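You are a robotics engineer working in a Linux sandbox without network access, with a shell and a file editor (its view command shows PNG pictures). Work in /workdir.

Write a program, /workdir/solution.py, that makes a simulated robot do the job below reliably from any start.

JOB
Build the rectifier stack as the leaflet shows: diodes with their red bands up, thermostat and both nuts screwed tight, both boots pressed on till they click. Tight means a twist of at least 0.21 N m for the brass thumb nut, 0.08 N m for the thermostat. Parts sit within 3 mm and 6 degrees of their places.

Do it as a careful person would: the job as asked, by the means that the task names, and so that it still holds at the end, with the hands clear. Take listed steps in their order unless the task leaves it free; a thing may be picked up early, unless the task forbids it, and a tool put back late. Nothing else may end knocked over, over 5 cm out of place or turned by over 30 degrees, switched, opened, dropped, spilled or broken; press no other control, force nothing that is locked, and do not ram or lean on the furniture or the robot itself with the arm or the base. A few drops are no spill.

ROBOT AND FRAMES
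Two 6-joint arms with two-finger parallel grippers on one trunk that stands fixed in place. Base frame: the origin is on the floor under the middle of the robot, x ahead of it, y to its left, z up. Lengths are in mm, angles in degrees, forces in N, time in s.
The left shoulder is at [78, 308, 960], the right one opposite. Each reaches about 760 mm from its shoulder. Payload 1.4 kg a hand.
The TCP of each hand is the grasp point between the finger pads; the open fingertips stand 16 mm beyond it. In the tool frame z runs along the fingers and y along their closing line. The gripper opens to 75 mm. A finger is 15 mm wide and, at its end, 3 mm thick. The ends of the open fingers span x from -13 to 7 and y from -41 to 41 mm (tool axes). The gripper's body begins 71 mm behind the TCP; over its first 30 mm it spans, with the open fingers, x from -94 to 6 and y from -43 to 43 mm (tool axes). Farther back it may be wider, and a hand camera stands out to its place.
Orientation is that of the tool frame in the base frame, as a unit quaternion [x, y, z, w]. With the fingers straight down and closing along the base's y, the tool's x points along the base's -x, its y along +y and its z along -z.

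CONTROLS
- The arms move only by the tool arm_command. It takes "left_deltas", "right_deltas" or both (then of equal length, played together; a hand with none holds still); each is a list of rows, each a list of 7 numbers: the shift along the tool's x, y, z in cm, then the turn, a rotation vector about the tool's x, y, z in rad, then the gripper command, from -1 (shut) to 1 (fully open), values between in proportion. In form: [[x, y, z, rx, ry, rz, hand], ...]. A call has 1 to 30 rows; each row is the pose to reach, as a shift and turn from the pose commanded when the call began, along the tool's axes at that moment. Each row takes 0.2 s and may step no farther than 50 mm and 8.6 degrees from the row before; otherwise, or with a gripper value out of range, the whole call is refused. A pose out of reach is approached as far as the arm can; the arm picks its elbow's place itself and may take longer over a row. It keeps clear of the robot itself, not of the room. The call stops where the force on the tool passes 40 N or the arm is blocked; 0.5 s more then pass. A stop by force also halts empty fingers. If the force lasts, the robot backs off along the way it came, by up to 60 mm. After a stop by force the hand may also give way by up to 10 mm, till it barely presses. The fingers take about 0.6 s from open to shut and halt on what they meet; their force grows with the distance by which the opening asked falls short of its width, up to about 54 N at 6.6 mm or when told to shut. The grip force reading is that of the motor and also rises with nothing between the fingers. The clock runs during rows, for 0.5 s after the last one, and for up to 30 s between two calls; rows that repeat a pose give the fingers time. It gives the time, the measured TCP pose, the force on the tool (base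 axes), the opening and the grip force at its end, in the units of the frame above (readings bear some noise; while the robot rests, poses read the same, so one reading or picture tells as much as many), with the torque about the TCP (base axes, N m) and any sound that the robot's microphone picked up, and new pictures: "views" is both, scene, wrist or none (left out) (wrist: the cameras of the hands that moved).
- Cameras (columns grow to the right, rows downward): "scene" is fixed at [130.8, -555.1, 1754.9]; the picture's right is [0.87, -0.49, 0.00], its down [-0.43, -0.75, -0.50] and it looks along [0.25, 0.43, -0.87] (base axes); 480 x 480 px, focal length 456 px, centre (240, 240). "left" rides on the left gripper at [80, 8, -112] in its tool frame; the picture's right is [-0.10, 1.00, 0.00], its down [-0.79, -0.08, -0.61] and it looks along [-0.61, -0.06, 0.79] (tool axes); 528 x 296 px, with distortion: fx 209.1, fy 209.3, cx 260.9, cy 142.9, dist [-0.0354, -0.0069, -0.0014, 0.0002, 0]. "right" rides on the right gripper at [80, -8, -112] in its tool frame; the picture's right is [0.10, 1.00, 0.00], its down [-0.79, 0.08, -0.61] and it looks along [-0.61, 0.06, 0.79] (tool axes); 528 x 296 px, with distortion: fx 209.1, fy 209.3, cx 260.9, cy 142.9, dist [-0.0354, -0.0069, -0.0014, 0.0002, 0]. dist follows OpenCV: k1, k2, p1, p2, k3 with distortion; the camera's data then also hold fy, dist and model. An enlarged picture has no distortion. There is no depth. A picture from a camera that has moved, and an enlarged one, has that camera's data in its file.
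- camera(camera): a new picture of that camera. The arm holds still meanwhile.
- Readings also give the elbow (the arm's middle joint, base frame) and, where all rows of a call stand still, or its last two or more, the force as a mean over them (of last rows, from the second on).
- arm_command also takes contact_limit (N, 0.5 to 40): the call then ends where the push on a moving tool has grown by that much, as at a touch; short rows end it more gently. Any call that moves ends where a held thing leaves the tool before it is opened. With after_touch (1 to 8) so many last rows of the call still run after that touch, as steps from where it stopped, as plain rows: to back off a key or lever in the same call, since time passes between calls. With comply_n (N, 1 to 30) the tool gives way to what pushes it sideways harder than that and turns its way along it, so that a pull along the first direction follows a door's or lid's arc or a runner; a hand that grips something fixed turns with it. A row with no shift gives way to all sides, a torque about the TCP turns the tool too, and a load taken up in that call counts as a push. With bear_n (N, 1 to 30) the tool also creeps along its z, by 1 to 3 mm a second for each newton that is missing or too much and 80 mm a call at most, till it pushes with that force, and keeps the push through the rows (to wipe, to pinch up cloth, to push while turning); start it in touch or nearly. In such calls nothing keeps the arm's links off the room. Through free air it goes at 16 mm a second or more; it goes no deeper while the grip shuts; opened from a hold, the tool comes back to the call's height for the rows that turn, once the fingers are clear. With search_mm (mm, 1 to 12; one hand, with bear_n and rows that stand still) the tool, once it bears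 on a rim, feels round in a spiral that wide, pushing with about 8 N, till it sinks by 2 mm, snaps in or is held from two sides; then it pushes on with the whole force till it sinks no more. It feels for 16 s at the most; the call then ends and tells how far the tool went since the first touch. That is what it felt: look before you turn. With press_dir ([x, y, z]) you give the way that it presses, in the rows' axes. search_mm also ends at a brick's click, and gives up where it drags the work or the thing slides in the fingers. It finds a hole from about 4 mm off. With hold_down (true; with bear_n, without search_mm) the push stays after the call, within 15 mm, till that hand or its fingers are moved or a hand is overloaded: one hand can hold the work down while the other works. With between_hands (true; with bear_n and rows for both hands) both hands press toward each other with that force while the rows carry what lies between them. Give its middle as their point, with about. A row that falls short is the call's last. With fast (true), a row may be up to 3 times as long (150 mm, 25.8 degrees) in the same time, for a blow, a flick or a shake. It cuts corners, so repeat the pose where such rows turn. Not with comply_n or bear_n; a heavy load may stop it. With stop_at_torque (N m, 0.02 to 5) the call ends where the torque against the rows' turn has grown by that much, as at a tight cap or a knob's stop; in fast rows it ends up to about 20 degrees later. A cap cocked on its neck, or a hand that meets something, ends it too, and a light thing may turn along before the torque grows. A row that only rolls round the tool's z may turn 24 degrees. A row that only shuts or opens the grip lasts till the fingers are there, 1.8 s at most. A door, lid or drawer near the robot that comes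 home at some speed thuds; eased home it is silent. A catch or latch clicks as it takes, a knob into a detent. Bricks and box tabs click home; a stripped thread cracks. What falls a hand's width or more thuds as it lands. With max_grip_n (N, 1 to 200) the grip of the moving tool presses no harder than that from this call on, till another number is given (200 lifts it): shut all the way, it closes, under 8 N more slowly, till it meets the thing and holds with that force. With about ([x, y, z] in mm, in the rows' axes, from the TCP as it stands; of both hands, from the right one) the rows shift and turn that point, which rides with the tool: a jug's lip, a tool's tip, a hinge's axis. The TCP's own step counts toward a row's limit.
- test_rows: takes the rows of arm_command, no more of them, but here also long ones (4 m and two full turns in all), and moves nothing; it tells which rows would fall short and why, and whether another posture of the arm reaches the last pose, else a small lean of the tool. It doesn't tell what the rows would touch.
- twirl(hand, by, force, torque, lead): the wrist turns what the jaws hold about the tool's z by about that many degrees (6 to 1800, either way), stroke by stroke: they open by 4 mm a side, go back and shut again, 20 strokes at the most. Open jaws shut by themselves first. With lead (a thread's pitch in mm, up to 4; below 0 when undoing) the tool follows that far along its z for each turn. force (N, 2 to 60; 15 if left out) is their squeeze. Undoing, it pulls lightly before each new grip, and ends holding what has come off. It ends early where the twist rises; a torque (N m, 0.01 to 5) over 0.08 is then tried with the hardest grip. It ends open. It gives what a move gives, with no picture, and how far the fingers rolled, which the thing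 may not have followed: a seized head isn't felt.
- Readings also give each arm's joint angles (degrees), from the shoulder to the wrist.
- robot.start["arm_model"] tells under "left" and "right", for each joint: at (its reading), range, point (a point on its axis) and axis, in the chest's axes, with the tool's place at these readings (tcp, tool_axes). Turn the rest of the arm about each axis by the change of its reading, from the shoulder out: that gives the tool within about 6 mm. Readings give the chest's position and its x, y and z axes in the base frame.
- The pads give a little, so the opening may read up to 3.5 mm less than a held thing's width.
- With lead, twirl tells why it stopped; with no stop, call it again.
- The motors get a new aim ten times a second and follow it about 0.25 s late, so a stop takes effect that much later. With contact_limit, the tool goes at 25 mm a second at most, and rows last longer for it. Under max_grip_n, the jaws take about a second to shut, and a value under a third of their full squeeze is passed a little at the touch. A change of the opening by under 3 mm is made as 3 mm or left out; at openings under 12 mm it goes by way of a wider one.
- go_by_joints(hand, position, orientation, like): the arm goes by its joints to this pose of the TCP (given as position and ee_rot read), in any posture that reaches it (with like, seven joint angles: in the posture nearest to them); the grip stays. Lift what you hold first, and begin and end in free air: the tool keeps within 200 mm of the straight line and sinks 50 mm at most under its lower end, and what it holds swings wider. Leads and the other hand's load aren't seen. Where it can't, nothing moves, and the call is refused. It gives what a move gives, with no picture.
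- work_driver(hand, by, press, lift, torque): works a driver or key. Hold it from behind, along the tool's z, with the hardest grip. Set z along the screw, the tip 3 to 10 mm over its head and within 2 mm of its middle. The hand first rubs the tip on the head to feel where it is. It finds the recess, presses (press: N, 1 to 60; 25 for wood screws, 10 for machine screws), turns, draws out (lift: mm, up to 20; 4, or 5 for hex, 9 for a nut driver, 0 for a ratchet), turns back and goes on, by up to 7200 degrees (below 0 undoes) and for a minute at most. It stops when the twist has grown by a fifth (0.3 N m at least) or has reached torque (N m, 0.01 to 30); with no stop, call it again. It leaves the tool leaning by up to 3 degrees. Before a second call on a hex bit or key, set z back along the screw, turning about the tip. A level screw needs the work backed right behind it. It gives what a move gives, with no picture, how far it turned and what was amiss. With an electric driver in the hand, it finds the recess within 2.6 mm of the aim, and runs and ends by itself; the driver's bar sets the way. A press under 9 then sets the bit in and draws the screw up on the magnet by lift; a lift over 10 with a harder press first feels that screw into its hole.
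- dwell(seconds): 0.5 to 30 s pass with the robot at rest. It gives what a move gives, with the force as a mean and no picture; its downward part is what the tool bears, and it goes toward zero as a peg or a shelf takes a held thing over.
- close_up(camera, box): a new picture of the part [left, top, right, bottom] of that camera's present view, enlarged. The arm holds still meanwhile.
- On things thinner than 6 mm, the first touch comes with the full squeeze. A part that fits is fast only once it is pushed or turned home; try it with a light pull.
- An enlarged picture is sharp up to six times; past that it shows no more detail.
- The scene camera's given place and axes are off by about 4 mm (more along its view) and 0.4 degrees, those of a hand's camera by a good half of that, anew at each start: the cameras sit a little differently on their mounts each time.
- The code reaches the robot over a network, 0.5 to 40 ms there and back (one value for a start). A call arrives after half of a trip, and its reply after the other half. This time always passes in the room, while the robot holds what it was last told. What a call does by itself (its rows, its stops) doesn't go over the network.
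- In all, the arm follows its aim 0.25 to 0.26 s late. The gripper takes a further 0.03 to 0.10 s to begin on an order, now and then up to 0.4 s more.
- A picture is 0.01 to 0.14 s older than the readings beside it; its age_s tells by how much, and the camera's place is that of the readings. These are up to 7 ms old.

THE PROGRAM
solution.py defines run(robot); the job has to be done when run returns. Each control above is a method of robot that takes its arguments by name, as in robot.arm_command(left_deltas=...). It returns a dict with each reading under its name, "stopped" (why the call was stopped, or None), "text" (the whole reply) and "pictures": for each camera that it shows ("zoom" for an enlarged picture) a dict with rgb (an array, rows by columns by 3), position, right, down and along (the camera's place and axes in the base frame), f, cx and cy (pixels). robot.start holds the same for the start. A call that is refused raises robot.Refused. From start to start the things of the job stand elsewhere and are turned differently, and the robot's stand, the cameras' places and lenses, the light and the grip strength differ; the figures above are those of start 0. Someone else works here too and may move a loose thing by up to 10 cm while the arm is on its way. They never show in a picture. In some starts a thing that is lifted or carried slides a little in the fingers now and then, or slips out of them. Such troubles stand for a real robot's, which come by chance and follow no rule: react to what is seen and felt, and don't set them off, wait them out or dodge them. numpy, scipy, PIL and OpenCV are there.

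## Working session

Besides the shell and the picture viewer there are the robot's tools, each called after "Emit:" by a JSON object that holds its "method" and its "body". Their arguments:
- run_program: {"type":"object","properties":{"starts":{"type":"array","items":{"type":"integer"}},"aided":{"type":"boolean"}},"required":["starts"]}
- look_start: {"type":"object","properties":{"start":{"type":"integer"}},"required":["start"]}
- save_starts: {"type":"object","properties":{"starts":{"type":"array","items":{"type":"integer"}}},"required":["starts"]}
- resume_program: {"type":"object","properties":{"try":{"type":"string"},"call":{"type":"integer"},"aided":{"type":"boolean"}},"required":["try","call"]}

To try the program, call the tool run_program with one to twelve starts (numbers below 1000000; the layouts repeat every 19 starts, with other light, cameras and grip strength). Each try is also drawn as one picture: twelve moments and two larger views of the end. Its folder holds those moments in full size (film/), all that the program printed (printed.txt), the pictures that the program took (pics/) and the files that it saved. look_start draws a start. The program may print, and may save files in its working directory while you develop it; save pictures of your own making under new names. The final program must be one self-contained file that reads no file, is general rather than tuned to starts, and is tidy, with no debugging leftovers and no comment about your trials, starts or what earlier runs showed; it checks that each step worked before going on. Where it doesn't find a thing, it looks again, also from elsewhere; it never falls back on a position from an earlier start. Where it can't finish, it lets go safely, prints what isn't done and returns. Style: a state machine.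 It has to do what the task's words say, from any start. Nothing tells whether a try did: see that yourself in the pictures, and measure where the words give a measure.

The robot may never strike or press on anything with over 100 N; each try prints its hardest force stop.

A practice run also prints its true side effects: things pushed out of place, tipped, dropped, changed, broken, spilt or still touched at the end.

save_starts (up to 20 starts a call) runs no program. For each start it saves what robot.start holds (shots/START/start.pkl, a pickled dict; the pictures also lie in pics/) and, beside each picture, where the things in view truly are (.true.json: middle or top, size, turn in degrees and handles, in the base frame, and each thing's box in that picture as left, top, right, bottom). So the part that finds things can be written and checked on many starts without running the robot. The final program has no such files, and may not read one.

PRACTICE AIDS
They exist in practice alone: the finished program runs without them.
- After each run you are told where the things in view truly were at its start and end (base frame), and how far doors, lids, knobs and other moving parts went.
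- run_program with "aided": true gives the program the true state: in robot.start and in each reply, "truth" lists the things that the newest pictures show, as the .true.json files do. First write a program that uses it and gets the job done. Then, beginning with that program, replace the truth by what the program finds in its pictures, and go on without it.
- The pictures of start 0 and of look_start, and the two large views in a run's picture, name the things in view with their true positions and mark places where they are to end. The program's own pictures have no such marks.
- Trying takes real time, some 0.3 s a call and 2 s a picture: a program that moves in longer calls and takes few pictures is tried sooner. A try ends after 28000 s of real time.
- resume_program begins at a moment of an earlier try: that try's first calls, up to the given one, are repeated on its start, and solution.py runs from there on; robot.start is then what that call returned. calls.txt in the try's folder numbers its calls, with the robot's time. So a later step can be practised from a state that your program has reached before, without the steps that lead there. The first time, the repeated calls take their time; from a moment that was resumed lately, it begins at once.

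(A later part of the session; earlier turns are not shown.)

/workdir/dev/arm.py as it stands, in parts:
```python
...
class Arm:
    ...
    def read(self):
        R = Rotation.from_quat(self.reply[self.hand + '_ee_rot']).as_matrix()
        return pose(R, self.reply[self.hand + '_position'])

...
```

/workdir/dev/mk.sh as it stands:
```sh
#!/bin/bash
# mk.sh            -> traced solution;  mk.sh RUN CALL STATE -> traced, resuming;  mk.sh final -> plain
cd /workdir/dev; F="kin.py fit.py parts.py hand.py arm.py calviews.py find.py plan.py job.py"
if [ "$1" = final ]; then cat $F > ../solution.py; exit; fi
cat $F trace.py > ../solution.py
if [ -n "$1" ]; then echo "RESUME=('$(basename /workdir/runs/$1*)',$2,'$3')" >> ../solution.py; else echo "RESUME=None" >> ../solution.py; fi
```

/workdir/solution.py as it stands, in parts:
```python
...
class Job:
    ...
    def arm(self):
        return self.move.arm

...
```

```bash
cd /workdir/dev && sed -n 1,360p plan.py
```

```text
# ------------------------------------------------------------------ grasps

HOVER = 38.0
STIFF = unit([-44, 0, -250])
SIGHT = unit([-80, 0, 128])
LEVEL_VIEW_COST = {THERMOSTAT: 14, SLEEVE: 14, COLLAR: 14, WASHER: 14, NUT: 14, BLUE_BOOT: 10, RED_BOOT: 10, DIODE: 2}
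PAD_END = np.array([[6.5, 0, 16], [-5.5, 0, 16]])


class Grip:
    """A family of grasps of one width: tool poses in the part's frame, and their costs."""

    def __init__(self, width, room, poses, costs=0.0, carries=True, sink=0.0, builds=True, play=0.0):
        self.width, self.opening, self.carries = width, min(width + play + 2 * room, FULL_GAP), carries
        self.poses = np.array(poses)
        self.costs = np.broadcast_to(costs, len(self.poses))
        self.sink, self.builds, self.play = sink, builds and carries, play


def round_grip(radius, *holds):
    """Across a round part, from all round in a plane through its axis.

    Each hold is a height on the axis and how far the fingertips reach past it; the first is the best.
    """
    turns = [tool_rot(0, a) for a in np.radians(np.arange(-180, 180, 5))]
    poses = [pose(R, (0, 0, z) - R @ (0.5, 0, 16 - past)) for z, past in holds for R in turns]
    return Grip(2 * radius, 7, poses, np.repeat(1.5 * np.arange(len(holds)), len(turns)))


def pinch(x, y, floor, heading, lean):
    """The pose with the lowest corner of the fingertips over a point and at the height `floor`."""
    R = tool_rot(np.radians(heading), np.radians(lean))
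    contact = R @ (0.5 + 4.5 * np.clip(lean / 25, -1, 1), 0, 16)
    return pose(R, (x - contact[0], y - contact[1], floor - (PAD_END @ R.T)[:, 2].min()))


def flat_grip(radius, floor):
    return spread_grip(2 * radius, 6, [(0, 0, 0, 0)], floor, range(-20, 60, 5), 0)


def spread_grip(width, room, places, floor, leans, cost, carries=True):
    """Pinches at (x, y, heading, cost) with each of the leans."""
    poses = [pinch(x, y, floor, heading, lean) for x, y, heading, _ in places for lean in leans]
    return Grip(width, room, poses, np.repeat([cost + place[3] for place in places], len(leans)), carries, max(-floor, 0))


def strip_grips(width, middle, free, headings, floors):
    """Across a long part: near its middle to carry it, farther out only to drag it."""
    near = [(middle + dx, 0, h, (1.5 * dx / free) ** 2) for dx in np.linspace(-1.5, 1.5, 7) * free for h in headings]
    far = [(x, 0, h, 0) for x in (-104, -85, -55, -30, 30, 55, 85, 104) for h in headings]
    return [spread_grip(width, 7, near, floor, range(-20, 55, 5), cost) for floor, cost in floors] + [
        spread_grip(width, 7, far, floors[0][0], range(0, 55, 5), 1, False)]


def tilted_grip(width, top):
    """Across a tall block with one finger low on its side and the other just below its top edge."""
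    poses, costs = [], []
    for roll in np.radians((-22, -17, -11, 11, 17, 22)):
        for lean in np.radians(range(0, 50, 5)):
            R = rot_x(roll) @ tool_rot(0, lean)
            low = PAD_END[(PAD_END @ R.T)[:, 2].argmin()]
            for x in (-12, 0, 12):
                poses.append(pose(R, np.array([x, 0, top / 2]) - R @ low))
                costs.append(1 + (roll / 0.25) ** 2 + (x / 14) ** 2)
    return Grip(width + 3, 7, poses, costs, builds=False)


def endwise_grip(length, radius):
    """From end to end of a round part that lies on its side."""
    turns = [rot_x(np.pi / 2) @ rot_x(roll) @ rot_z(yaw) @ tool_rot(0, np.radians(1))
             for roll in np.radians((-15, 0, 15)) for yaw in (0, np.pi)]
    return Grip(length, 9, [pose(R, (0, 0, length / 2) - R @ (0.5, 0, 19 - 0.75 * radius)) for R in turns], 3, builds=False)


def bar_grips(x):
    tab = [(x, y, h, -y / 20) for y in (-38, -55) for h in (90, -90)]
    return strip_grips(50, 0.15 * x, 14, (0, 180), ((0.2, 3), (-3, 1), (-6, 0))) + [
        spread_grip(30, 6, tab, floor, range(0, 55, 5), cost, False) for floor, cost in ((0.2, 3), (-4, 2))]


FINGERTIP = Grip(0, 0, [], carries=False)
GRIPS = {
    LOWER_BAR: bar_grips(-TAB_X),
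    UPPER_BAR: bar_grips(TAB_X),
    LOCATOR: strip_grips(54, 0, 40, (0,), ((0.6, 1), (-4, 0))) + [
        spread_grip(11, 9, [(s * DIODE_PITCH / 2, 0, 90, 0) for s in (-1, 1)], floor, range(20, 65, 5), cost)
        for floor, cost in ((0.6, 5), (-4, 4))],
    COOLER: strip_grips(54, 0, 16, (0,), ((2, 0),)) + [
        tilted_grip(54, 34),
        spread_grip(8.2, 5, [(s * 108.3, 0, 90, 0) for s in (-1, 1)], 4.8, range(10, 56, 3), 1, False)],
    DIODE: [round_grip(21, (16.5, 6.5), (17, 4))],
    SLEEVE: [round_grip(7, (26, 7), (29, 4))],
    COLLAR: [flat_grip(14, 0.8)],
    WASHER: [flat_grip(12, 0.2)],
    NUT: [round_grip(14.4, (9, 6), (9.5, 4))],
    THERMOSTAT: [round_grip(11, (14.6, 8), (14.6, 5)), endwise_grip(27, 11)],
    BLUE_BOOT: [round_grip(9.5, (13, 7.5), (13, 5)), endwise_grip(23, 9.5)],
    RED_BOOT: [round_grip(9.5, (13, 7.5), (13, 5)), endwise_grip(23, 9.5)],
    BAR_REST: [spread_grip(11.2, 8, [(RAIL_X, y, heading, 0) for heading in (90, -90) for y in (-45, -25, 25, 45)]
                           + [(x, 0, 0, 0) for x in (-30, 0, 30)], 0.8, range(0, 60, 5), 0, False)],
}


def spins(kind):
    """The turns about a part's own axis that leave it the same."""
    count = 24 if kind.radius else 2 if kind in (LOCATOR, COOLER, BAR_REST) else 1
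    return np.array([pose(rot_z(2 * np.pi * k / count)) for k in range(count)])


# ---------------------------------------------------------------- the table

ON_RESTS = (LOWER_BAR, UPPER_BAR, LOCATOR, WASHER)
FREE_REACH = 590.0


def drawn_in(arm, way, balls):
    """The same way, with the hand and its load kept near while the arm swings round: tall things stand farther out."""
    outer = (reach(arm.hand, apply_all(way, balls[:, :3])) + balls[:, 3]).max(1)
    outward = (way[:, :3, 3] - arm_base(arm.hand)) * (1, 1, 0) / reach(arm.hand, way[:, :3, 3])[:, None]
    limit = max(FREE_REACH, *outer[[0, -1]]) if np.linalg.norm(outward[-1] - outward[0]) < 0.12 else FREE_REACH
    inner = [way[0], *shifted(way, -np.maximum(outer - limit, 0)[:, None] * outward), way[-1]]
    legs = [(A, B, apart(A, B)[0]) for A, B in zip(inner, inner[1:])]
    return np.array([blend(A, B, t) for A, B, length in legs for t in np.arange(0, length, 25) / max(length, 1)] + inner[-1:])


def outline_of_largest(mask):
    """The convex cover of a mask's largest broad patch."""
    broad = cv2.morphologyEx(mask.astype(np.uint8), cv2.MORPH_OPEN, np.ones((9, 9)))
    patches = cv2.findContours(broad, cv2.RETR_EXTERNAL, cv2.CHAIN_APPROX_SIMPLE)[0]
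    if not patches:
        raise Trouble('the table was not made out')
    return cv2.fillConvexPoly(np.zeros_like(broad), cv2.convexHull(max(patches, key=cv2.contourArea)), 1) > 0


def distances(mask):
    """How far each cell of a map of the table is from the nearest marked one."""
    return MAP_CELL * cv2.distanceTransform((~mask).astype(np.uint8), cv2.DIST_L2, 5)


def cells_at(table, pts):
    """The values of a map of the table at some points."""
    j, i = np.moveaxis(np.round((pts[..., :2] - MAP_LOW) / MAP_CELL).astype(int), -1, 0)
    return table[np.clip(i, 0, len(table) - 1), np.clip(j, 0, table.shape[1] - 1)]


class Scene:
    """The known parts, and a map of how far each place is from anything else on the mat."""

    def __init__(self):
        self.things, self.rest_places = [], {}
        self.off_mat = self.open_mat = None

    def of(self, kind):
        return [thing for thing in self.things if thing.kind is kind]

    @property
    def base(self):
        return self.of(BASE)[0]

    @property
    def loose(self):
        return [thing for thing in self.things if thing.kind in LOOSE_KINDS and not thing.built]

    def floors(self):
        """The heights on the stack at which a fallen part can come to lie."""
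        layers = [thing for thing in self.things if thing.built and thing.kind.radius is None]
        top = max(layers, key=lambda thing: thing.T[2, 3], default=None)
        boxes = top.kind.shape.boxes[:2 if top.kind is COOLER else 1] if top else []
        return [TABLE_Z + PLATE_Z] + [top.T[2, 3] + box[5] for box in boxes]

    def add_washer_rest(self):
        """The washers lie side by side on the two ribs of a rest, which the fingers have to keep off."""
        washers = [thing.T[:3, 3] for thing in self.of(WASHER) if thing.on_rib]
        if len(washers) == 2 and abs(np.linalg.norm(washers[1] - washers[0]) - 2 * RIB_X) < 6:
            x, y, _ = washers[1] - washers[0]
            rest = Thing(WASHER_REST, pose(rot_z(np.arctan2(y, x)), np.r_[np.mean(washers, 0)[:2], TABLE_Z]))
            self.things = [thing for thing in self.things if thing.kind is not WASHER_REST] + [rest]

    def rests_under(self, thing):
        return [rest for rest in self.of(WASHER_REST) if thing.on_rib and rest.beside(thing.middle) < 0]

    def others(self, *skip):
        """What can hide a part from a camera, as (shape, pose)."""
        return [(thing.kind.shape, thing.T) for thing in self.things if thing not in skip] + [(DECK, np.eye(4))]

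    def move_base(self, T):
        for thing in self.things:
            if thing.built:
                thing.T = T @ thing.place
        self.base.T = T

    def outline_mat(self, views):
        mat = outline_of_largest(Chart(views, MAP_LOW, MAP_HIGH, MAP_CELL).layer('green', 0) > 0.35)
        self.off_mat = distances(mat) - distances(~mat)

    def on_mat(self, point):
        return cells_at(self.off_mat, point) < 20

    def map_mat(self, views):
        masks = [view.blocked for view in views]
        for view in views:
            cover = view.blocked.astype(np.uint8)
            for thing in self.things:
                for hull in thing.kind.shape.hulls():
                    px, depth = view.project(apply(thing.T, hull))
                    if depth.min() > 30:
                        outline = cv2.convexHull(np.clip(px, -4000, 4000).round().astype(np.int32))
                        cv2.fillConvexPoly(cover, outline, 1)
                        cv2.polylines(cover, [outline], True, 1, int(10 * view.f / depth.mean()) + 1)
            view.blocked = cover > 0
        chart = Chart(views, MAP_LOW, MAP_HIGH, MAP_CELL)
        seen = chart.layer(None, 8) > 0.004
        taken = seen & (chart.layer('mat', 8) < 0.3) | (self.off_mat > 0)
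        for bar in self.of(LOWER_BAR) + self.of(UPPER_BAR):
            if bar.kind not in self.rest_places:
                self.rest_places[bar.kind] = find_bar_rest(views, bar)
        for view, mask in zip(views, masks):
            view.blocked = mask
        cells = np.stack(np.meshgrid(*(MAP_LOW[k] + MAP_CELL * np.arange(chart.size[k]) for k in (0, 1)), 0), -1)[:, :, 0]
        for thing in self.things:
            if thing.kind in ON_RESTS and not thing.built:
                taken |= ~seen & (thing.beside(cells) < 8)
        taken[[0, -1]], taken[:, [0, -1]] = True, True
        self.open_mat = distances(taken)

    def mat_room(self, pts):
        return cells_at(self.open_mat, pts)

    def clearance(self, pts, radii, skip, far=12.0):
        """How far balls are from the table and the parts, up to `far`."""
        radii = np.broadcast_to(radii, pts.shape[:-1])
        room = np.minimum(pts[..., 2] - radii - TABLE_Z, far)
        for things, top in (([self.base], STUD_TOP), ([t for t in self.things if t.kind is not BASE], None)):
            things = [thing for thing in things if thing not in skip]
            top = TABLE_Z + top if top else max([thing.corners[:, 2].max() for thing in things], default=0)
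            low = pts[..., 2] - radii < top + far
            p, r, least = pts[low], radii[low], room[low]
            for thing in things:
                corners = thing.corners
                a, b = corners.min(0) - far, corners.max(0) + far
                near = np.flatnonzero((p[:, 0] + r > a[0]) & (p[:, 0] - r < b[0]) & (p[:, 1] + r > a[1]) & (p[:, 1] - r < b[1]))
                least[near] = np.minimum(least[near], thing.clearance(p[near]) - r[near])
            room[low] = least
        return room

    def floor_room(self, pts, skip):
        """How far places on the table are from the parts and, unless they are as high as the rests, from anything else."""
        room = np.where(pts[..., 2] > TABLE_Z + REST_Z - 4, 99, self.mat_room(pts))
        for thing in self.things:
            if thing not in skip and not thing.built:
                room = np.minimum(room, thing.beside(pts))
        return room

    def hand_cost(self, arm, tools, opening, skip, lift=HOVER, easy_lean=28):
        """What speaks against the hand being at each of the tool poses; infinite where it can't be."""
        cost = np.full(tools.shape[:-2], np.inf)
        askew = np.abs(tools[..., 2, 1]) * (opening > 0)
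        ok = (tools[..., 2, 2] < -0.25) & (askew < 0.4)
        above = shifted(tools[ok], lift * UP + 10 * AHEAD * (tools[ok][:, :1, 3] < 230))
        spare = np.minimum(arm.model.slack(tools[ok], opening), arm.model.slack(above, opening))
        ok[ok] = spare > 1
        T, spare = tools[ok], spare[spare > 1]
        balls = hand_balls(arm.hand, opening)
        tips = balls[:, 2] > 0
        rooms = np.zeros((len(T), 5))
        for k in range(0, len(T), 3000):
            pts = apply_all(T[k:k + 3000], balls[:, :3])
            room = self.clearance(pts, balls[:, 3], skip)
            low = np.where(pts[:, tips, 2] < TABLE_Z + 14, self.mat_room(pts[:, tips]), 12)
            low = np.minimum(low + 2, self.clearance(pts[:, tips] + 5 * UP, balls[tips, 3], skip))
            camera = np.where(pts[:, -1, 2] < TABLE_Z + 30, self.mat_room(pts[:, -1]), 20)
            overhang = np.where(pts[..., 0] > 300, cells_at(self.off_mat, pts) + balls[:, 3], -99)
            rooms[k:k + 3000] = np.c_[room[:, tips].min(1), room[:, ~tips].min(1), low.min(1), camera, -overhang.max(1)]
        lean = np.degrees(np.arccos(np.clip(T[:, 2, :3] @ STIFF, -1, 1)))
        tip_room, hand_room, low_room, camera_room, edge_room = rooms.T
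        posture = (lean / easy_lean) ** 2 + 10 * askew[ok] ** 2 + 3 * ramp(spare, 16, 0) ** 2 + 0.3 * ramp(spare, 50, 0)
        nearness = (3 * ramp(hand_room, 10, 2) ** 2 + 4 * ramp(low_room, 5, 0)
                    + 8 * ramp(camera_room, 18, 8) + 8 * ramp(edge_room, 5, -35))
        cost[ok] = np.where((tip_room > -0.6) & (hand_room > 2.5), posture + nearness, np.inf)
        for other in arm.shunned:
            squares = (T - other) ** 2
            cost[ok] += 5 * np.exp(-squares[:, :2, 3].sum(1) / 1600 - squares[:, :3, :3].sum((1, 2)) / 0.4)
        return cost

    def route(self, arm, tool, load=None):
        """Commands that go up, across and down to a pose, clear of everything."""
        opening = max(arm.gap, arm.opening)
        balls = hand_balls(arm.hand, opening)
        if load:
            outline = np.r_[footprint(load.kind), np.vstack(load.kind.shape.hulls())]
            balls = np.r_[balls, np.c_[apply(arm.hold, outline), np.zeros(len(outline))]]
        way = drawn_in(arm, arm.arc(tool, int(np.clip(max(np.divide(apart(arm.aim, tool), (15, 6))), 4, 40))), balls)
        rises = np.arange(0, 200, 10.0)
        pts = apply_all(way, balls[:, :3])[:, None] + rises[:, None, None] * UP
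        room = self.clearance(pts, balls[:, 3], [load], 20.0).min(2)
        if room[:, 0].min() > min(room[0, 0], room[-1, 0], 18) - 1 > 5 and apart(way[0], tool)[0] < 120 \
                and arm.model.slack(way, opening).min() > 0:
            return arm.rows(way, 20)
        blocked = (room < 18) | ((pts[..., 2] - balls[:, 3]).min(2) < TABLE_Z + 45)
        rise = np.where(blocked, rises + 10, 0).max(1)
        rise = np.max([rise[np.clip(np.arange(len(way)) + k, 0, len(way) - 1)] - 4 * abs(k) for k in range(-8, 9)], 0)

        def lifted(T, height):
            T = shifted(T, height * UP)
            inward = unit((arm_base(arm.hand) - T[:3, 3]) * (1, 1, 0))
            options = np.array([shifted(T, d * toward) for d in range(0, 150, 5) for toward in (inward, AHEAD)])
            fine = arm.model.slack(options, opening) > 0.5
            if load:
                fine &= PLATFORM.distance(apply_all(options, balls[:, :3])).min(1) > 12
            return options[np.argmax(fine)]

        up, down = ([lifted(way[k], h) for h in np.linspace(0, rise[k], 6)] for k in (0, -1))
        across = [lifted(T, h) for T, h in zip(way, rise)]
        return arm.rows(up, 18) + arm.rows(across, 25 if load else 38) + arm.rows([across[-1]] + down[:0:-1] + [tool], 16)


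# -------------------------------------------------------------- planning


class Move:
    """One grasp and carry: with which arm and grip, from which tool pose, and where the part goes."""

    def __init__(self, arm, grip, tool, target, purpose, cost):
        self.arm, self.grip, self.tool, self.target, self.purpose, self.cost = arm, grip, tool, target, purpose, cost


def footprint(kind):
    """Points that cover a part as seen from above."""
    if kind.radius:
        return np.vstack(kind.shape.hulls())
    return np.vstack([grid(np.arange(b[0], b[3] + 1, (b[3] - b[0]) / np.ceil((b[3] - b[0]) / 12)),
                           np.linspace(b[1], b[4], int((b[4] - b[1]) / 12) + 2), 0) for b in kind.shape.boxes])


def postures(kind):
    """The ways in which a part is put down on the table, about the origin."""
    if kind.radius is None:
        return [pose(rot_z(a)) for a in np.arange(24 // len(spins(kind))) * np.pi / 12]
    lying = [look.rest for look in kind.looks if look.rest[2, 2] < 0.5]
    return [np.eye(4)] + [pose(rot_z(a)) @ rest for rest in lying for a in np.arange(8) * np.pi / 4]


def relay_poses(scene, thing, keep_clear=()):
    """Free places, well spread, where the part can be put down for a new grasp, and their costs."""
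    kind = thing.kind
    step = 20 if kind.radius else 25
    spots = grid(np.arange(230, 640, step), np.arange(-560, 561, step), TABLE_Z)
    room = scene.floor_room(spots, [thing])
    for other in keep_clear:
        room = np.minimum(room, other.beside(spots))
    poses, costs = [], []
    if kind.radius:
        chosen = []
        for k in np.argsort(-np.minimum(room, 70), kind='stable'):
            if room[k] > kind.radius + 22 and all(np.linalg.norm(spots[k] - spots[j]) > 75 for j in chosen):
                chosen.append(k)
        for k in chosen:
            poses += [shifted(T, spots[k]) for T in postures(kind)]
            costs += [ramp(room[k] - kind.radius, 50, 20)] * len(postures(kind))
```

```bash
cd /workdir/dev && cp -r /workdir/dev /tmp/dev_056 2>/dev/null; python3 - <<'E'
import re
for f in 'kin fit parts hand arm find plan job'.split():
    s=open(f+'.py').read()
    s=re.sub(r'^# -{20,} (.*)$', lambda m: '# '+'-'*(76-len(m.group(1)))+' '+m.group(1), s, flags=re.M)
    if f!='kin':
        s='\n\n'+s.lstrip('\n')
    s=s.rstrip('\n')+'\n'
    open(f+'.py','w').write(s)
s=open('mk.sh').read().replace('hand.py arm.py calviews.py','hand.py calviews.py arm.py')
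open('mk.sh','w').write(s)
E
grep -n "calviews" *.py *.sh | head; ./mk.sh final; grep -n '^# ---' ../solution.py; python3 -c "import ast;ast.parse(open('/workdir/solution.py').read())"; sed -n 360,698p plan.py
```

```text
off.py:4:exec(compile(''.join(open('/workdir/dev/%s.py'%n).read() for n in 'kin fit parts hand arm calviews find plan job trace'.split()),'sol','exec'),globals())
mk.sh:3:cd /workdir/dev; F="kin.py fit.py parts.py hand.py calviews.py arm.py find.py plan.py job.py"
17:# -------------------------------------------------------------------- geometry
90:# ------------------------------------------------------------------ kinematics
158:# ---------------------------------------------------------------------- shapes
272:# -------------------------------------------------------------------- pictures
328:# -------------------------------------------------- fitting shapes to pictures
494:# ------------------------------------------------------------------- the parts
668:# -------------------------------------------------------------------- the hand
730:# ----------------------------------------------------------------- calibration
909:# ---------------------------------------------------------------------- an arm
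1090:# --------------------------------------------------------------- finding parts
1419:# ---------------------------------------------------------------------- grasps
1528:# ------------------------------------------------------------------- the table
1735:# -------------------------------------------------------------------- planning
1997:# --------------------------------------------------------------------- the job
2026:# ------------------------------------------------------------- towing the base
2117:# ----------------------------------------------------------- the state machine
            poses += [shifted(T, spots[k]) for T in postures(kind)]
            costs += [ramp(room[k] - kind.radius, 50, 20)] * len(postures(kind))
        return poses, costs
    spots = spots[room > 36]
    for T in postures(kind):
        fit = scene.floor_room(apply(T, footprint(kind)) + spots[:, None], [thing]).min(1)
        chosen = []
        for k in np.argsort(-fit):
            if fit[k] > 10 and all(np.linalg.norm(spots[k] - spots[j]) > 70 for j in chosen):
                chosen.append(k)
        poses += [shifted(T, spots[k]) for k in chosen]
        costs += [1.5 * ramp(fit[k], 30, 10) for k in chosen]
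    return poses, costs


def drag_poses(scene, thing):
    """Where a part gets to when it is slid straight over free table."""
    pts = apply(thing.T, footprint(thing.kind))
    poses = []
    for a in np.radians(np.arange(90, 271, 15)):
        for distance in range(10, 130, 10):
            shift = distance * np.array([np.cos(a), np.sin(a), 0])
            fresh = thing.beside(pts + shift) > 14
            if (scene.floor_room(pts + shift, [thing])[fresh] < 4).any():
                break
            if distance % 20 == 0:
                poses.append(shifted(thing.T, shift))
    return poses


def fits_part(arm, kind, grip):
    """Which of the grasps keep the hand, but for its fingers' ends, off the part itself."""
    balls = hand_balls(arm.hand, grip.opening)
    if grip.width != 54 and kind in (LOCATOR, COOLER):
        balls = balls[balls[:, 2] < -30]
    return (kind.shape.distance(apply_all(grip.poses, balls[:, :3])) - balls[:, 3]).min(1) > 1.5


def unlike(tools, other):
    """How much grasps differ from another in where the fingertips come down; 1 is a clear difference."""
    shift = (tools - other)[..., :3, 3] + 16 * (tools - other)[..., :3, 2]
    turn = np.linalg.norm(np.cross(tools[..., :3, 1], other[:3, 1]), axis=-1)
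    lean = np.linalg.norm((tools - other)[..., :3, 2], axis=-1)
    return np.sqrt((shift ** 2).sum(-1) / 100 + (turn / 0.4) ** 2 + (lean / 0.9) ** 2)


def dislike(tools, banned):
    """What speaks against grasps that are like some which have failed."""
    return 5 * sum(np.exp(-unlike(tools, T) ** 2) for T in banned) ** 1.5


def plan_move(scene, arms, thing, goal, lift=HOVER, keep_clear=(), banned=(), stir=0):
    """The first move of the cheapest way to bring a part to the goal pose, or with no goal out of the way.

    Grasps like the banned ones cost more; `stir` adds that much chance to the costs of the places to put it down.
    """
    kind = thing.kind
    options = [(arm, grip) for arm in arms for grip in GRIPS[kind]]
    owner = [(arm, grip, G) for arm, grip in options for G in grip.poses]
    extra = np.concatenate([np.where(fits_part(arm, kind, grip), grip.costs, np.inf) for arm, grip in options])
    aslant = np.array([not grip.builds or kind.radius is None and grip.width < 50 for _, grip, _ in owner])
    carries = np.array([grip.carries for _, grip, _ in owner])

    def costs(poses, rise=HOVER, putting=True, easy_lean=28):
        """Cost by pose, grasp and spin. Fingers that stand beyond the part's underside let go that much higher."""
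        frames = (np.array(poses)[:, None] @ spins(kind))[:, None]
        return np.concatenate([scene.hand_cost(arm, shifted(frames @ grip.poses[:, None], putting * grip.sink * UP),
                                               grip.opening, [thing], rise, easy_lean) for arm, grip in options], 1)

    picks = costs([thing.T], putting=False)[0] + extra[:, None]
    tools = (thing.T @ spins(kind)) @ np.array([G for _, _, G in owner])[:, None]
    for rest in scene.rests_under(thing):
        picks += 40 * ramp(np.abs(tools[..., :3, 1] @ rest.T[:3, 1]), 0.3, 0.9) ** 2
    picks += dislike(tools, banned)
    pick = picks.min(1)

    def move(g, target, purpose, cost):
        return Move(*owner[g][:2], tools[g, picks[g].argmin()], target, purpose, cost)

    best = None
    if not np.isfinite(pick).any():
        return best
    if goal is not None:
        level = 2 * ramp(np.array([G[2, :3] @ SIGHT for _, _, G in owner]), -0.55, 0.05) * LEVEL_VIEW_COST.get(kind, 7)
        finish = np.where(carries, costs([goal], lift, True, 20)[0].min(1) + np.where(aslant, 20, 0) + level, np.inf)
        g = (pick + finish).argmin()
        if np.isfinite(pick[g] + finish[g]):
            best = move(g, goal, 'build', pick[g] + finish[g])
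            if best.cost < 8:
                return best
    poses, prices = relay_poses(scene, thing, keep_clear)
    relays = len(poses)
    if kind.radius is None:
        poses += drag_poses(scene, thing)
    if not poses:
        return best
    table = np.vstack([costs(poses[k:k + 12]).min(2) for k in range(0, len(poses), 12)])
    regrasp = np.where([grip.sink > 0 for _, grip, _ in owner], np.inf, extra)
    prices = np.r_[prices, np.ones(len(poses) - relays)] + 4 + stir * np.random.default_rng(stir).random(len(poses))
    onward = np.zeros(len(poses))
    if goal is not None:
        rest = finish
        for _ in range(3):
            onward = (table + regrasp + rest).min(1)
            relayed = (table + (prices + onward)[:, None])[:relays].min(0, initial=np.inf)
            rest = np.minimum(finish, np.where(carries, relayed, np.inf))
    onward[relays:] = np.minimum(onward, np.min(reaches(np.array(poses)[:, :3, 3]), 0) / 5)[relays:]
    total = pick + table + (prices + onward)[:, None]
    total[:relays, ~carries] = np.inf
    p, g = np.unravel_index(total.argmin(), total.shape)
    if np.isfinite(total[p, g]) and (best is None or total[p, g] < best.cost):
        best = move(g, poses[p], 'relay' if p < relays else 'drag', total[p, g])
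    return best


def plan_draw(scene, arm, thing, grip, tools, costs, purpose):
    """The moves that draw a part toward an arm from the best of some tool poses."""
    costs = costs + scene.hand_cost(arm, tools, grip.opening, [thing], 25)
    tool, moves = tools[costs.argmin()], []
    for target in drag_poses(scene, thing) if np.isfinite(costs.min()) else ():
        shift = target[:3, 3] - thing.T[:3, 3]
        gain = reach(arm.hand, thing.middle) - reach(arm.hand, thing.middle + shift)
        if gain > 0.7 * np.linalg.norm(shift) and np.linalg.norm(shift) < 110:
            way = scene.hand_cost(arm, shifted(tool, np.outer((0.33, 0.67, 1), shift)), grip.opening, [thing], 25)
            moves.append(Move(arm, grip, tool, target, purpose, costs.min() - gain / 10 + way.max() / 2))
    return moves


def cheapest(moves):
    return min((move for move in moves if np.isfinite(move.cost)), key=lambda move: move.cost, default=None)


def plan_pinch(scene, arms, thing):
    """How to draw a round part nearer, pinched in whichever way it lies; None if there is no way."""
    kind, moves = thing.kind, []
    if kind.radius is None:
        return None
    size = np.hypot(kind.radius, kind.height / 2 + 2) if thing.lying else kind.radius
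    grip = Grip(2 * kind.radius, 6, [], carries=False, play=2 * (size - kind.radius))
    low, top = thing.corners[:, 2].min(), thing.corners[:, 2].max()
    shorts, highest = ((-6, -3, 0), low + kind.radius - 5) if thing.lying else ((-3, 0, 3), max(top - 10, low + 1))
    options = np.array(list(product(shorts, np.linspace(low + 0.8, highest, 6), range(-24, 25, 8), range(30, 68))))
    for arm in arms:
        out = unit((thing.middle - arm_base(arm.hand)) * (1, 1, 0))
        heading = np.degrees(np.arctan2(out[1], out[0]))
        tools = np.array([pinch(*(thing.middle - short * out)[:2], floor, heading + turn, lean)
                          for short, floor, turn, lean in options])
        endwise = thing.lying * np.abs(tools[:, :3, 1] @ thing.T[:3, 2])
        costs = options[:, 0] + 4 * (options[:, 1] - low) / (top - low) + 3 * endwise
        moves += plan_draw(scene, arm, thing, grip, tools, costs, 'drag')
    return cheapest(moves)


def rake_spots(thing):
    """Where a fingertip can bear on a part: on a round one's top, or in a long one's holes."""
    if thing.kind.radius:
        return [np.r_[thing.middle[:2], thing.corners[:, 2].max() - 0.5]]
    return apply(thing.T, grid((-STUD_X, STUD_X), (0,), thing.kind.shape.boxes[0][5] - 1.5))


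def plan_rake(scene, arms, thing):
    """How to draw a part nearer under a fingertip; None if there is no way."""
    moves = []
    for arm, spot in product(arms, rake_spots(thing)):
        balls, out = hand_balls(arm.hand, 0), unit((spot - arm_base(arm.hand)) * (1, 1, 0))
        tools = pose(np.array([tool_rot(np.arctan2(out[1], out[0]) + turn, lean) @ rot_z(roll) for turn in (-0.25, 0, 0.25)
                               for lean in np.radians(range(20, 76, 3)) for roll in np.radians(range(-100, 101, 10))]))
        low = apply_all(tools, balls[:, :3])[..., 2] - balls[:, 3]
        tools[:, :3, 3] = spot + 3 * out - 16 * tools[:, :3, 2] * (1, 1, 0) - low[:, balls[:, 2] > 12].min(1)[:, None] * UP
        clear = (thing.clearance(apply_all(tools, balls[:, :3])) - balls[:, 3])[:, balls[:, 2] < 0].min(1) > 0
        costs = np.where(clear, 20 * thing.lying * np.abs(tools[:, 2, 0]), np.inf)
        moves += plan_draw(scene, arm, thing, FINGERTIP, tools, costs, 'rake')
    return cheapest(moves)


def plan_return(scene, arms, rest, home, banned):
    """How to slide a rest back to where it stood; None if there is no way."""
    grip, moves = GRIPS[BAR_REST][0], []
    grasps = (spins(BAR_REST)[:, None] @ grip.poses).reshape(-1, 4, 4)
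    for arm in arms:
        costs = sum(scene.hand_cost(arm, blend(rest.T, home, t) @ grasps, grip.opening, [rest], 25) for t in (0, 0.5, 1))
        costs += dislike(rest.T @ grasps, banned)
        moves.append(Move(arm, grip, rest.T @ grasps[costs.argmin()], home, 'drag', costs.min()))
    return cheapest(moves)


def plan_strokes(scene, arms, thing, seated, opening):
    """An arm, a grasp of a screw at its seat, and how many degrees the hand can turn either way from there."""
    grip, best = GRIPS[thing.kind][0], (np.inf, None, None, 0)
    angles = np.arange(0, 360, 5)
    for arm in arms:
        for lean in (10, 0, 20):
            G = min(grip.poses, key=lambda G: apart(G, pose(tool_rot(0, np.radians(lean))))[1])
            tools = np.array([seated @ pose(rot_z(a)) @ G for a in np.radians(angles)])
            costs = np.where(arm.model.slack(tools) > 8, scene.hand_cost(arm, tools, opening, [thing]), np.inf)
            for half in range(4, 16):
                means = np.mean([np.roll(costs, k) for k in range(-half, half + 1)], 0) + 40 / half + abs(lean - 10) / 10
                if means.min() < best[0]:
                    best = (means.min(), arm, tools[means.argmin()], 5 * half)
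    return best[1:]


def plan_look(scene, arm, thing):
    """A tool pose over a part from which the camera sees much of it."""
    (x, y, _), height = thing.middle, thing.corners[:, 2].max() + (25 if thing.kind.radius else 70)
    tools = np.array([pinch(max(x, 200), y, height, *angles) for angles in product(range(0, 360, 15), (-35, -20, -5, 10))])
    costs = scene.hand_cost(arm, tools, FULL_GAP, [thing], 20)
    for k in np.flatnonzero(np.isfinite(costs)):
        view = View(arm.lens, tools[k] @ arm.model.mount)
        costs[k] += 15 * (hidden(view.eye, thing.corners, scene.others(thing)) | ~view.shows(thing.corners)).mean()
    return tools[costs.argmin()] if np.isfinite(costs).any() else arm.aim


def plan_press(scene, arms, thing):
    """An arm and the pose in which its shut fingertips touch the top of a part."""
    tools = np.array([thing.T @ pinch(0, 0, thing.kind.height, *angles) for angles in product(range(0, 360, 15), (0, 10, 20))])
    costs = np.array([scene.hand_cost(arm, shifted(tools, -8 * UP), 0, [thing], HOVER + 8, 8) for arm in arms])
    k, g = np.unravel_index(costs.argmin(), costs.shape)
    return (arms[k], tools[g]) if np.isfinite(costs[k, g]) else (None, None)


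# --------------------------------------------------------------------- the job


def seat(x=0.0, y=0.0, z=0.0):
    return pose(None, (x, y, PLATE_Z + z))


def on_studs(kind, z):
    return [(kind, seat(side * STUD_X, 0, z)) for side in (-1, 1)]


NUTS = on_studs(NUT, 49)
STEPS = ([(THERMOSTAT, seat(0, PIN_Y))] + on_studs(SLEEVE, 0) + [(LOWER_BAR, seat()), (LOCATOR, seat(z=4))]
         + [(DIODE, seat(k * DIODE_PITCH, 0, 4)) for k in (0, -1, 1)] + [(UPPER_BAR, seat(z=24)), (COOLER, seat(z=28))]
         + on_studs(COLLAR, 38) + on_studs(WASHER, 46) + NUTS + NUTS[:1]
         + [(BLUE_BOOT, seat(-TAB_X, POST_Y, 4)), (RED_BOOT, seat(TAB_X, POST_Y, 28))])


def entry_rise(kind, place):
    """How far above its place a part first meets what it goes over or into."""
    if kind is THERMOSTAT:
        return 8.0
    if kind is DIODE:
        return 6.0
    if kind in (BLUE_BOOT, RED_BOOT):
        return POST_TOP - 4
    return STUD_TOP - place[2, 3]


# ------------------------------------------------------------- towing the base

TRAIL = 260.0
BASE_RIM = np.r_[grid(np.linspace(-120, 120, 17), (-70, 70), 0), grid((-120, 120), np.linspace(-55, 55, 8), 0)]


def towed(T, side, shift):
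    """The poses of the base while one stud is pulled along a line and the rest trails after it."""
    stud, tail = apply(T, [(side * STUD_X, 0, 0), (side * (STUD_X - TRAIL), 0, 0)])
    count = int(np.linalg.norm(shift) / 15) + 1
    poses = []
    for _ in range(count):
        stud = stud + shift / count
        along = unit(stud - tail)
        tail = stud - TRAIL * along
        poses.append(pose(rot_z(np.arctan2(side * along[1], side * along[0])), stud - STUD_X * along))
    return poses


def far_approaches(scene, arms):
    """For each part that only a leaning hand gets at: the low balls of the hand in some grasps, and their costs."""
    found = []
    for thing in scene.loose:
        if min(reaches(thing.middle)) < 480 and thing.middle[0] > 230:
            continue
        balls, costs = [], []
        for arm in arms:
            for grip in GRIPS[thing.kind]:
                tools = (thing.T @ spins(thing.kind))[:, None] @ grip.poses[fits_part(arm, thing.kind, grip)]
                tools = tools.reshape(-1, 4, 4)
                cost = scene.hand_cost(arm, tools, grip.opening, scene.things) + (0 if grip.carries else 6)
                hand = hand_balls(arm.hand, grip.opening)
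                hand = hand[(hand[:, 2] < -30) | (hand[:, 2] > 14)]
                for k in np.flatnonzero(cost < min(cost.min(initial=np.inf) + 5, 20))[::2]:
                    balls.append(np.c_[apply(tools[k], hand[:, :3]), hand[:, 3]])
                    costs.append(cost[k])
        if costs:
            keep = np.linspace(0, len(costs) - 1, min(len(costs), 40)).astype(int)
            found.append((np.array(balls)[keep], np.array(costs)[keep] - min(costs)))
    return found


def reaches(point):
    return [reach(hand, point) for hand in SIDE]


def site_cost(T, approaches):
    """What speaks against building with the base at pose T."""
    cost = 0.0
    for x, y, weight in ((-STUD_X, 0, 1), (STUD_X, 0, 1), (0, PIN_Y, 0.5), (-TAB_X, POST_Y, 0.3), (TAB_X, POST_Y, 0.3)):
        point = apply(T, [x, y, 0])
        near, far = sorted(reaches(point))
        cost += weight * ((max(near - 455, 0) / 20) ** 2 + (max(far - 500, 0) / 60) ** 2 + (max(250 - point[0], 0) / 15) ** 2)
    for balls, costs in approaches:
        room = (BASE.shape.distance(apply(inv(T), balls[..., :3])) - balls[..., 3]).min(1)
        cost += min((costs + 3 * ramp(room, 25, 10) + 30 * ramp(room, 10, -5)).min(), 30)
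    return cost


def plan_tow(scene, arms):
    """The first pull (stud, shift) toward a better site, the poses on the whole way there, and the parts in that way."""
    base = scene.base
    approaches = far_approaches(scene, arms)
    small = [thing for thing in scene.loose if thing.kind.radius and thing.kind not in ON_RESTS]
    middles = np.array([thing.middle * (1, 1, 0) + (TABLE_Z + 20) * UP for thing in small]).reshape(-1, 3)
    sizes = np.array([np.hypot(thing.kind.radius, thing.lying * thing.kind.height / 2) for thing in small])
    gaps = BASE.shape.distance(apply(inv(base.T), middles)) - sizes
    best = (site_cost(base.T, approaches), None, [], [])
    for shift in grid(np.arange(-200, 1, 20), np.arange(-125, 126, 25), 0):
        for sides in ((1,), (-1,), (1, -1), (-1, 1)):
            if np.linalg.norm(shift) < 30:
                continue
            way = [base.T]
            for side in sides:
                stud = [side * STUD_X, 0, 0]
                way += towed(way[-1], side, shift + apply(base.T, stud) - apply(way[-1], stud))
            rim = apply_all(np.array(way), BASE_RIM).reshape(-1, 3)
            moved = base.beside(rim)
            room = scene.floor_room(rim[moved > 6], small + [base])
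            if (room < np.minimum(0.25 * moved[moved > 6], 14)).any():
                continue
            left = BASE.shape.distance(apply_all(np.array([inv(T) for T in way]), middles)) - sizes
            crowded = (left.min(0) < np.minimum(gaps - 4, 16)) | (left[-1] < np.minimum(gaps - 4, 28))
            cost = 1.5 * len(sides) + 2.0 * crowded.sum() + np.linalg.norm(shift) / 200
            if cost < best[0]:
                cost += site_cost(way[-1], approaches)
            if cost < best[0]:
                best = (cost, (sides[0], shift), way, [thing for thing, yes in zip(small, crowded) if yes])
    return best[1:]
```

```bash
cd /workdir/dev && ./mk.sh
df -h /workdir | tail -1
```

```text
/dev/vda        252G  9.3G   72G  12% /
```

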